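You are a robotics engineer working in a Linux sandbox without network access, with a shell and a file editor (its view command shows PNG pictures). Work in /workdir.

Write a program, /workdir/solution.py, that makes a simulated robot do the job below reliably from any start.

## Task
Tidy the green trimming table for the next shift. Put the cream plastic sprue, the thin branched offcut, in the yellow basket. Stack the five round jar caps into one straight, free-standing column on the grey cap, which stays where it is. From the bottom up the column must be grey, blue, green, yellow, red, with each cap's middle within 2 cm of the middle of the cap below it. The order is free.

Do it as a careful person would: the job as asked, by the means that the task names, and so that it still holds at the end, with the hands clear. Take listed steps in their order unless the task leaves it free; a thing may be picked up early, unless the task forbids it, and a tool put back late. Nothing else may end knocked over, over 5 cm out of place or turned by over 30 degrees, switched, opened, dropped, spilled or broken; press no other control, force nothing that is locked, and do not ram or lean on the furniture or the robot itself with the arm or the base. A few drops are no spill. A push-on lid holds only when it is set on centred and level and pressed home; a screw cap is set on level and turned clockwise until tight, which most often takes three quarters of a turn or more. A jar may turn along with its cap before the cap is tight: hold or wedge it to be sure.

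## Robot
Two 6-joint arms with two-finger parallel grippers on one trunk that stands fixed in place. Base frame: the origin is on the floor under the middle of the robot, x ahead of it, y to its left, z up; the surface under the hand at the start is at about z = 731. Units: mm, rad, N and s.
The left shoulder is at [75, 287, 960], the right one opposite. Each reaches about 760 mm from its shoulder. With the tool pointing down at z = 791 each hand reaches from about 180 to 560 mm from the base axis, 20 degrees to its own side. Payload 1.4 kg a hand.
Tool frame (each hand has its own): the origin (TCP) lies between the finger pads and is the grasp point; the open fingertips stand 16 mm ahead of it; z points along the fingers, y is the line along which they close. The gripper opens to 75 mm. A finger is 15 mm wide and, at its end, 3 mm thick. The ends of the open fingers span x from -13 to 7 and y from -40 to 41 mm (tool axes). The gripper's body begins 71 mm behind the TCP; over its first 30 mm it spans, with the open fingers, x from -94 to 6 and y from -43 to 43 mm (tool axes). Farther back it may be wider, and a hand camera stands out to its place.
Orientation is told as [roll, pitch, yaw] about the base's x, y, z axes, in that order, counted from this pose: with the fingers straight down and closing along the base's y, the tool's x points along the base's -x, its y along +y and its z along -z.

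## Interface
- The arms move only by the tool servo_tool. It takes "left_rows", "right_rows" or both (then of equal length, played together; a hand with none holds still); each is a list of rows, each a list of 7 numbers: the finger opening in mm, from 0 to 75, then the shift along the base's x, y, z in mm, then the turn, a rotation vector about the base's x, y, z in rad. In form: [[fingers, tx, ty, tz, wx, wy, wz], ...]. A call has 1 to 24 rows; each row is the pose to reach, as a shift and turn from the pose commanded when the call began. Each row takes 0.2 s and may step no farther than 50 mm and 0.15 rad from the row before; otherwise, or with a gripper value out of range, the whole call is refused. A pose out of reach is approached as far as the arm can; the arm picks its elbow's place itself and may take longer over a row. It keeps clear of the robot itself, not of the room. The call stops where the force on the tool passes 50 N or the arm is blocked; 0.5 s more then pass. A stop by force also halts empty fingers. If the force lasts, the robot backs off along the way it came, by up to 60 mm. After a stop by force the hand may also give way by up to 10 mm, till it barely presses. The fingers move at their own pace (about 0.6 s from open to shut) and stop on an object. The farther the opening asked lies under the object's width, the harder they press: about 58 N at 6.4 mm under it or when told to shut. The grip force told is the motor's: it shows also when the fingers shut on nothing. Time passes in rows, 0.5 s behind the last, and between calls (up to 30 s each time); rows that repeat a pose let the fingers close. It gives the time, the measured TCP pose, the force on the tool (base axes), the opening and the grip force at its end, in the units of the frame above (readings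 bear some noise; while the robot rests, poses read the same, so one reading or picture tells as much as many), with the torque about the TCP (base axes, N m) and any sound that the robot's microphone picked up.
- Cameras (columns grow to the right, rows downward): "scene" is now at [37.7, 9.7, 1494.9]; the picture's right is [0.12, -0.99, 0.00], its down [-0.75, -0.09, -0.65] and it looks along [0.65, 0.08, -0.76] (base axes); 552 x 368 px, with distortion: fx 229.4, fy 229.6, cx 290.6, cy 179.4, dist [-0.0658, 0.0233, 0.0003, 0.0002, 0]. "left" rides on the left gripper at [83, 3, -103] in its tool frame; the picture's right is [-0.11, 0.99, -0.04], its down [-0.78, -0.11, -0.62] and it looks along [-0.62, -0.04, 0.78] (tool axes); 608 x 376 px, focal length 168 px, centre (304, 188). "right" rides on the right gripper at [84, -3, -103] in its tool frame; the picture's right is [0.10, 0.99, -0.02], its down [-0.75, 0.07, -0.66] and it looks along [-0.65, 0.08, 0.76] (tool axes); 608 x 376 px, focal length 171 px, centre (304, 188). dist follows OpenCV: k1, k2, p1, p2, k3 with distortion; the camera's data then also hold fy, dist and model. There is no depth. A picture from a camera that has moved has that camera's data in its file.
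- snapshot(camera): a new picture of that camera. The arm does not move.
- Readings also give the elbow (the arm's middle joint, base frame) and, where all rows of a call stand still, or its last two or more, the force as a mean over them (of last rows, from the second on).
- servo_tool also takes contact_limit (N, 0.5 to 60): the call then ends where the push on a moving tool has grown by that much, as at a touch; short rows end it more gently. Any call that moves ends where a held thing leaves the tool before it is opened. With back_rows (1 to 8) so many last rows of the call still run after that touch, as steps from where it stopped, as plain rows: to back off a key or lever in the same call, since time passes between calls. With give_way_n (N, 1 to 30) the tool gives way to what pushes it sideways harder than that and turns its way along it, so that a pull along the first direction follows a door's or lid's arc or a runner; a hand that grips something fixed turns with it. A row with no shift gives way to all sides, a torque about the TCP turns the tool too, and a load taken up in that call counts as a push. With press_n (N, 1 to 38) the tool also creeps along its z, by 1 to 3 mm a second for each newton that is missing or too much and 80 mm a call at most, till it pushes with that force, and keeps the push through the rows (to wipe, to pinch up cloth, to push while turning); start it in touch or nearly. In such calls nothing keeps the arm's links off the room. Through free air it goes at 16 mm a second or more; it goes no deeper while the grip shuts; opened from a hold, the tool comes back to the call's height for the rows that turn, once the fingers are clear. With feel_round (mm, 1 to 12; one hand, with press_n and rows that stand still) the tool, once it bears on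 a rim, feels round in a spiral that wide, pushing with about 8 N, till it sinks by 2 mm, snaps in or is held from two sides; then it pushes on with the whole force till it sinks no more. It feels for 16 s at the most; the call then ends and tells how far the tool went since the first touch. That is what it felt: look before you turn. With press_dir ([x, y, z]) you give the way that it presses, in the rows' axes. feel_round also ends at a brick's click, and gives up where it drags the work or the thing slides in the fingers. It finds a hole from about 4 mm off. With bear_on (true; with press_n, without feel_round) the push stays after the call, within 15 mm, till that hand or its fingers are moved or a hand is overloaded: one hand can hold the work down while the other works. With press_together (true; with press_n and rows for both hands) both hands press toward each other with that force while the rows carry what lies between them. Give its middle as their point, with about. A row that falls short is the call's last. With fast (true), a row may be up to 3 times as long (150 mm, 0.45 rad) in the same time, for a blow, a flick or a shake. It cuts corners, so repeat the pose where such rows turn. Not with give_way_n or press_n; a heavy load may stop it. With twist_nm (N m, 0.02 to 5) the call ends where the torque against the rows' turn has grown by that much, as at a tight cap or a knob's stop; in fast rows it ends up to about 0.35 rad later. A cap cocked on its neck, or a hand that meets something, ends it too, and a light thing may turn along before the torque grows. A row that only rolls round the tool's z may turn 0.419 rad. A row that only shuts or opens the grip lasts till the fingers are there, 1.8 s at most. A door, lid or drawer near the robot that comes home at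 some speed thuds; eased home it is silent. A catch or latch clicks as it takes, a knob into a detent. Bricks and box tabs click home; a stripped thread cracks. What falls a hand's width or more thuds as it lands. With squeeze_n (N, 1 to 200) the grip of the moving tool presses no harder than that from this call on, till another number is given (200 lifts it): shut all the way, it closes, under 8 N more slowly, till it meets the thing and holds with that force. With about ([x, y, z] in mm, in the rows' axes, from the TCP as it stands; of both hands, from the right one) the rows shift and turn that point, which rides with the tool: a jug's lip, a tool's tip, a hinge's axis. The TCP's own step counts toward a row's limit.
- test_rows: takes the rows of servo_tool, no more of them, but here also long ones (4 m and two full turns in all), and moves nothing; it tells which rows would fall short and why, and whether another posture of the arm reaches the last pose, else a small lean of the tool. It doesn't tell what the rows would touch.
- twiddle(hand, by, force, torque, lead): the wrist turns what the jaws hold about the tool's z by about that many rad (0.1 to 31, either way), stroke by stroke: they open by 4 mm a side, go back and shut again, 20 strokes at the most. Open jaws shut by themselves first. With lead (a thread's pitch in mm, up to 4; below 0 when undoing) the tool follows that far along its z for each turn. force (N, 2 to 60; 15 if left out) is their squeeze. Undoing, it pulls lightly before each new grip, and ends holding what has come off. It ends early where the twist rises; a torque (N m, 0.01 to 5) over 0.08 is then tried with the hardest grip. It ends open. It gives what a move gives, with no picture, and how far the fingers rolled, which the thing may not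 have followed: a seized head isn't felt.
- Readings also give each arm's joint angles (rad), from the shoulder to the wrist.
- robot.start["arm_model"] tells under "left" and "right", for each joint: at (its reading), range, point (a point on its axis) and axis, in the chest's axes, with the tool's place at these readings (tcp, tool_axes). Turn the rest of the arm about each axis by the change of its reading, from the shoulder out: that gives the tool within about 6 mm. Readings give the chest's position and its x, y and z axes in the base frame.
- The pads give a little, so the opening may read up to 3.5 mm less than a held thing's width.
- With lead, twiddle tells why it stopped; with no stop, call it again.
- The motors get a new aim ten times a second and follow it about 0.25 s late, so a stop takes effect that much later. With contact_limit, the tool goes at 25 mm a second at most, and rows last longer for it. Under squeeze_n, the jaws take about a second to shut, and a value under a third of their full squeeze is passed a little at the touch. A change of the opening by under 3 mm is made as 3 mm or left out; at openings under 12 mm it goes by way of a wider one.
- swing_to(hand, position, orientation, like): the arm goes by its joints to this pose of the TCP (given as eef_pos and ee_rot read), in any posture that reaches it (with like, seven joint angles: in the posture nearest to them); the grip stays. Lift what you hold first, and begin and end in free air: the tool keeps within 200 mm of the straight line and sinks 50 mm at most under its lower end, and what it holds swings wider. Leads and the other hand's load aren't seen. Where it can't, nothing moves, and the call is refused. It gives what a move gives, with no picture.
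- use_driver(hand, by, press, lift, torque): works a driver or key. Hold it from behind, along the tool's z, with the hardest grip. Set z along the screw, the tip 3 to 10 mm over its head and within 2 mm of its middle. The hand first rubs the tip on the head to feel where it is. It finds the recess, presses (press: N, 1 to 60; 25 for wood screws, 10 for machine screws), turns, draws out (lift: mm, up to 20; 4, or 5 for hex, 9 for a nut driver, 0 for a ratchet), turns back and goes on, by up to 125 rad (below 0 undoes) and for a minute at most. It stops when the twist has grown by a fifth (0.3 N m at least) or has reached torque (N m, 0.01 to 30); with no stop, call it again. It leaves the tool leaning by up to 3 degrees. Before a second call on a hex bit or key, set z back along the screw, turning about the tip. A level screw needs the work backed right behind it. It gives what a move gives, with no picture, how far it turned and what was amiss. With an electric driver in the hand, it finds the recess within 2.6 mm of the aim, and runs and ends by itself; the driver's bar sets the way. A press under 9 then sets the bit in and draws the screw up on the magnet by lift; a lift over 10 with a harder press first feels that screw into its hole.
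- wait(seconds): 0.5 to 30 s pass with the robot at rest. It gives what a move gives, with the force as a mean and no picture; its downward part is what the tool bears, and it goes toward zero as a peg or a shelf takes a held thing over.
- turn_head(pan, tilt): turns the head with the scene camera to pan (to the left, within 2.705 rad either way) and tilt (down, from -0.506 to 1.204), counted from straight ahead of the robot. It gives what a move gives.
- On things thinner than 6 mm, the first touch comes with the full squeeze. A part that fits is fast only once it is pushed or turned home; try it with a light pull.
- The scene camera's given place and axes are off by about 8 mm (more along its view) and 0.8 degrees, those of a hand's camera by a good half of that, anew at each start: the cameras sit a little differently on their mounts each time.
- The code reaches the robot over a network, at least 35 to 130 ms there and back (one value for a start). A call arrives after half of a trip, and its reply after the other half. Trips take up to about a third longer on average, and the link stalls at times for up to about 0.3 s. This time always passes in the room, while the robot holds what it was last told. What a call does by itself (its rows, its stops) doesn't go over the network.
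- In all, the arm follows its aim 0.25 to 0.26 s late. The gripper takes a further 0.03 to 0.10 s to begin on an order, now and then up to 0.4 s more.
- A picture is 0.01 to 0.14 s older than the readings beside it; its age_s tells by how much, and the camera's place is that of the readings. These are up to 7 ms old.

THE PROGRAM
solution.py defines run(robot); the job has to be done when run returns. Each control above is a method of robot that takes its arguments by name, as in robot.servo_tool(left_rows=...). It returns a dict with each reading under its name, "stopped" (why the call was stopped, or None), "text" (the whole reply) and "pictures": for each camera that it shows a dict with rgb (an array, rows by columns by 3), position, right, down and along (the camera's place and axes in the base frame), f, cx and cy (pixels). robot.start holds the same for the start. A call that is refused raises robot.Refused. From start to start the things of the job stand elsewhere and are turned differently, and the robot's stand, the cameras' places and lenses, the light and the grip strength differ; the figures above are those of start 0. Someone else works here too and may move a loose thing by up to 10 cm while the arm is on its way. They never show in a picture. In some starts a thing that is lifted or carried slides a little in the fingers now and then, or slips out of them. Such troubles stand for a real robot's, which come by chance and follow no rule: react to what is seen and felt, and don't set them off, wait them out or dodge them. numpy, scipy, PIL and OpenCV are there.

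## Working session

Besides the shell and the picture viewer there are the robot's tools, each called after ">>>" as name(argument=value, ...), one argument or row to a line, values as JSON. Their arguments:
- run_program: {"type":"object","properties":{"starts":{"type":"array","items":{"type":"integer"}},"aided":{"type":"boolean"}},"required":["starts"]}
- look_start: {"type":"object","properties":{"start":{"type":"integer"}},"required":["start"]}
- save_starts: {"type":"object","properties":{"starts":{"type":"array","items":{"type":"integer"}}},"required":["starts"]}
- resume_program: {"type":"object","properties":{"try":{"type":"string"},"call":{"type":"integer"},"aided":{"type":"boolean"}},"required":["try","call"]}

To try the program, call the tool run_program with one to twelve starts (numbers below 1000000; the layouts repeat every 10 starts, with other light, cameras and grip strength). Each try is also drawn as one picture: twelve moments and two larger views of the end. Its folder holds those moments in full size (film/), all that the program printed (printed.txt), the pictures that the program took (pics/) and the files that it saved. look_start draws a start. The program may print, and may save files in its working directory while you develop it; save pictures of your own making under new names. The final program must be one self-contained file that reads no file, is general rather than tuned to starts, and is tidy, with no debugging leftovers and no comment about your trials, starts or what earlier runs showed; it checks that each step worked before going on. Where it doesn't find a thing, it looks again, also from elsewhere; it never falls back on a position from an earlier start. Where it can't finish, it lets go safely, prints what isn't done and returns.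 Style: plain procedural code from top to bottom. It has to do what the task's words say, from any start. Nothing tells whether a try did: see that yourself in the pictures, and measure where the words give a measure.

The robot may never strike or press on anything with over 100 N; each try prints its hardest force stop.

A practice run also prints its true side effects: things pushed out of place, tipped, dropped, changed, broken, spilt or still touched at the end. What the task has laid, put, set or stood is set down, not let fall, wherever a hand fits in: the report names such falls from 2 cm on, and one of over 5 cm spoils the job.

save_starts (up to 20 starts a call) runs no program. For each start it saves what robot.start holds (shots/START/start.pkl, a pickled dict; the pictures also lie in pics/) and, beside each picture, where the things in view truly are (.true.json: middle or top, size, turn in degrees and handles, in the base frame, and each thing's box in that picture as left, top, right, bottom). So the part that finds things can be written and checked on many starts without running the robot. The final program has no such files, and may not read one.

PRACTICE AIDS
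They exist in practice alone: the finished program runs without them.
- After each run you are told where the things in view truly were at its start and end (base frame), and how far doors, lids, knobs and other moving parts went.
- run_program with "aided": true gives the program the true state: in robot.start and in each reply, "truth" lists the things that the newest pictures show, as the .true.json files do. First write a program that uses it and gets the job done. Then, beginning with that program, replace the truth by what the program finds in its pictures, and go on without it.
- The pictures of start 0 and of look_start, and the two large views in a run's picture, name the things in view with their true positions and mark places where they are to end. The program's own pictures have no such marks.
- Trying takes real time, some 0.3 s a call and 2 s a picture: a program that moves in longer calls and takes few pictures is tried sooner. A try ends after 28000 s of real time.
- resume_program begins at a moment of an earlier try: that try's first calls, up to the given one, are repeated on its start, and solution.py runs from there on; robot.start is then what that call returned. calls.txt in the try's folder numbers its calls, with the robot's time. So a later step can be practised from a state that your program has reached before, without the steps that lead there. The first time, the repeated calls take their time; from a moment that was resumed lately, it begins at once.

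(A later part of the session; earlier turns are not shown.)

View /workdir/dev/view/run020_order_0.png

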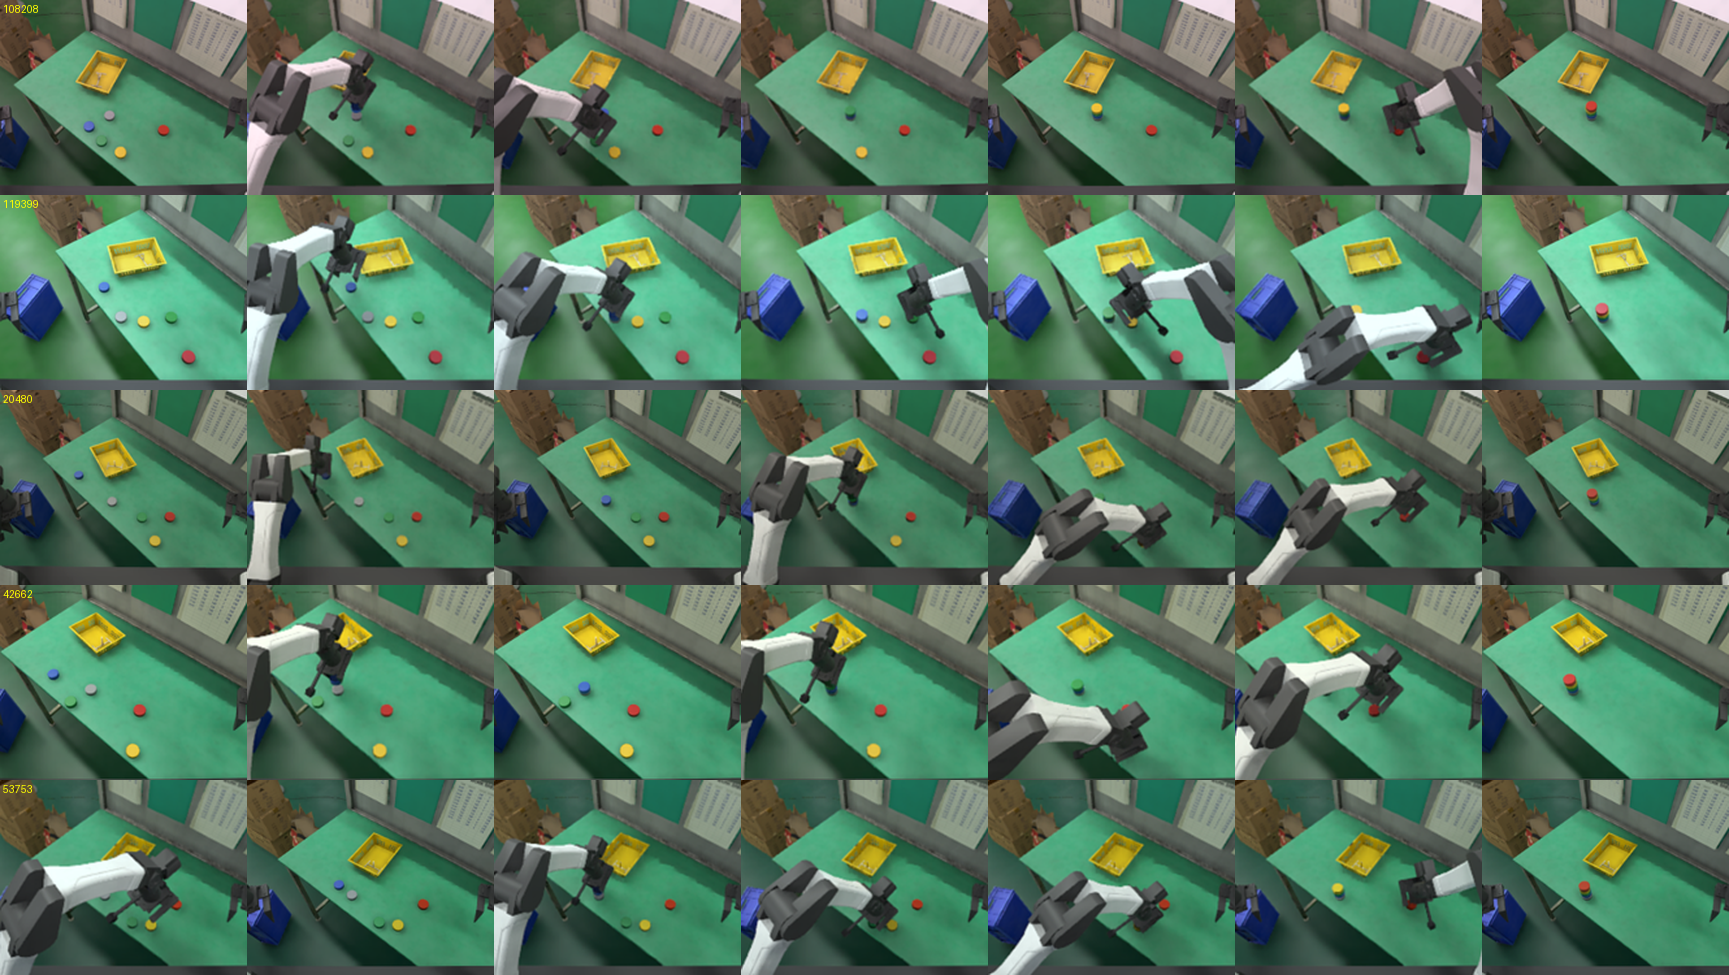

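View /workdir/dev/view/run020_order_1.png

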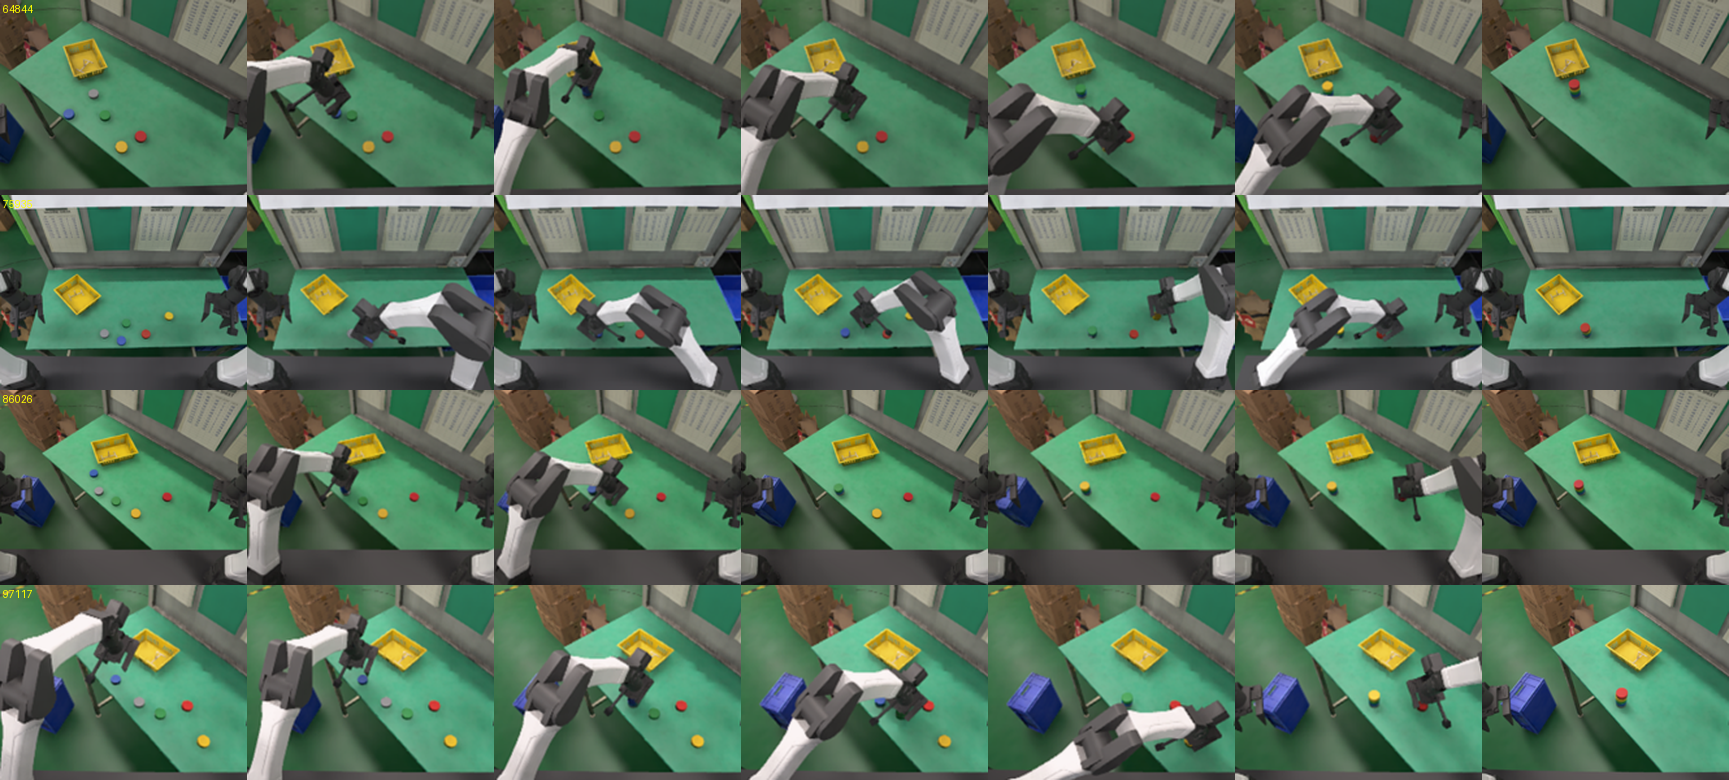

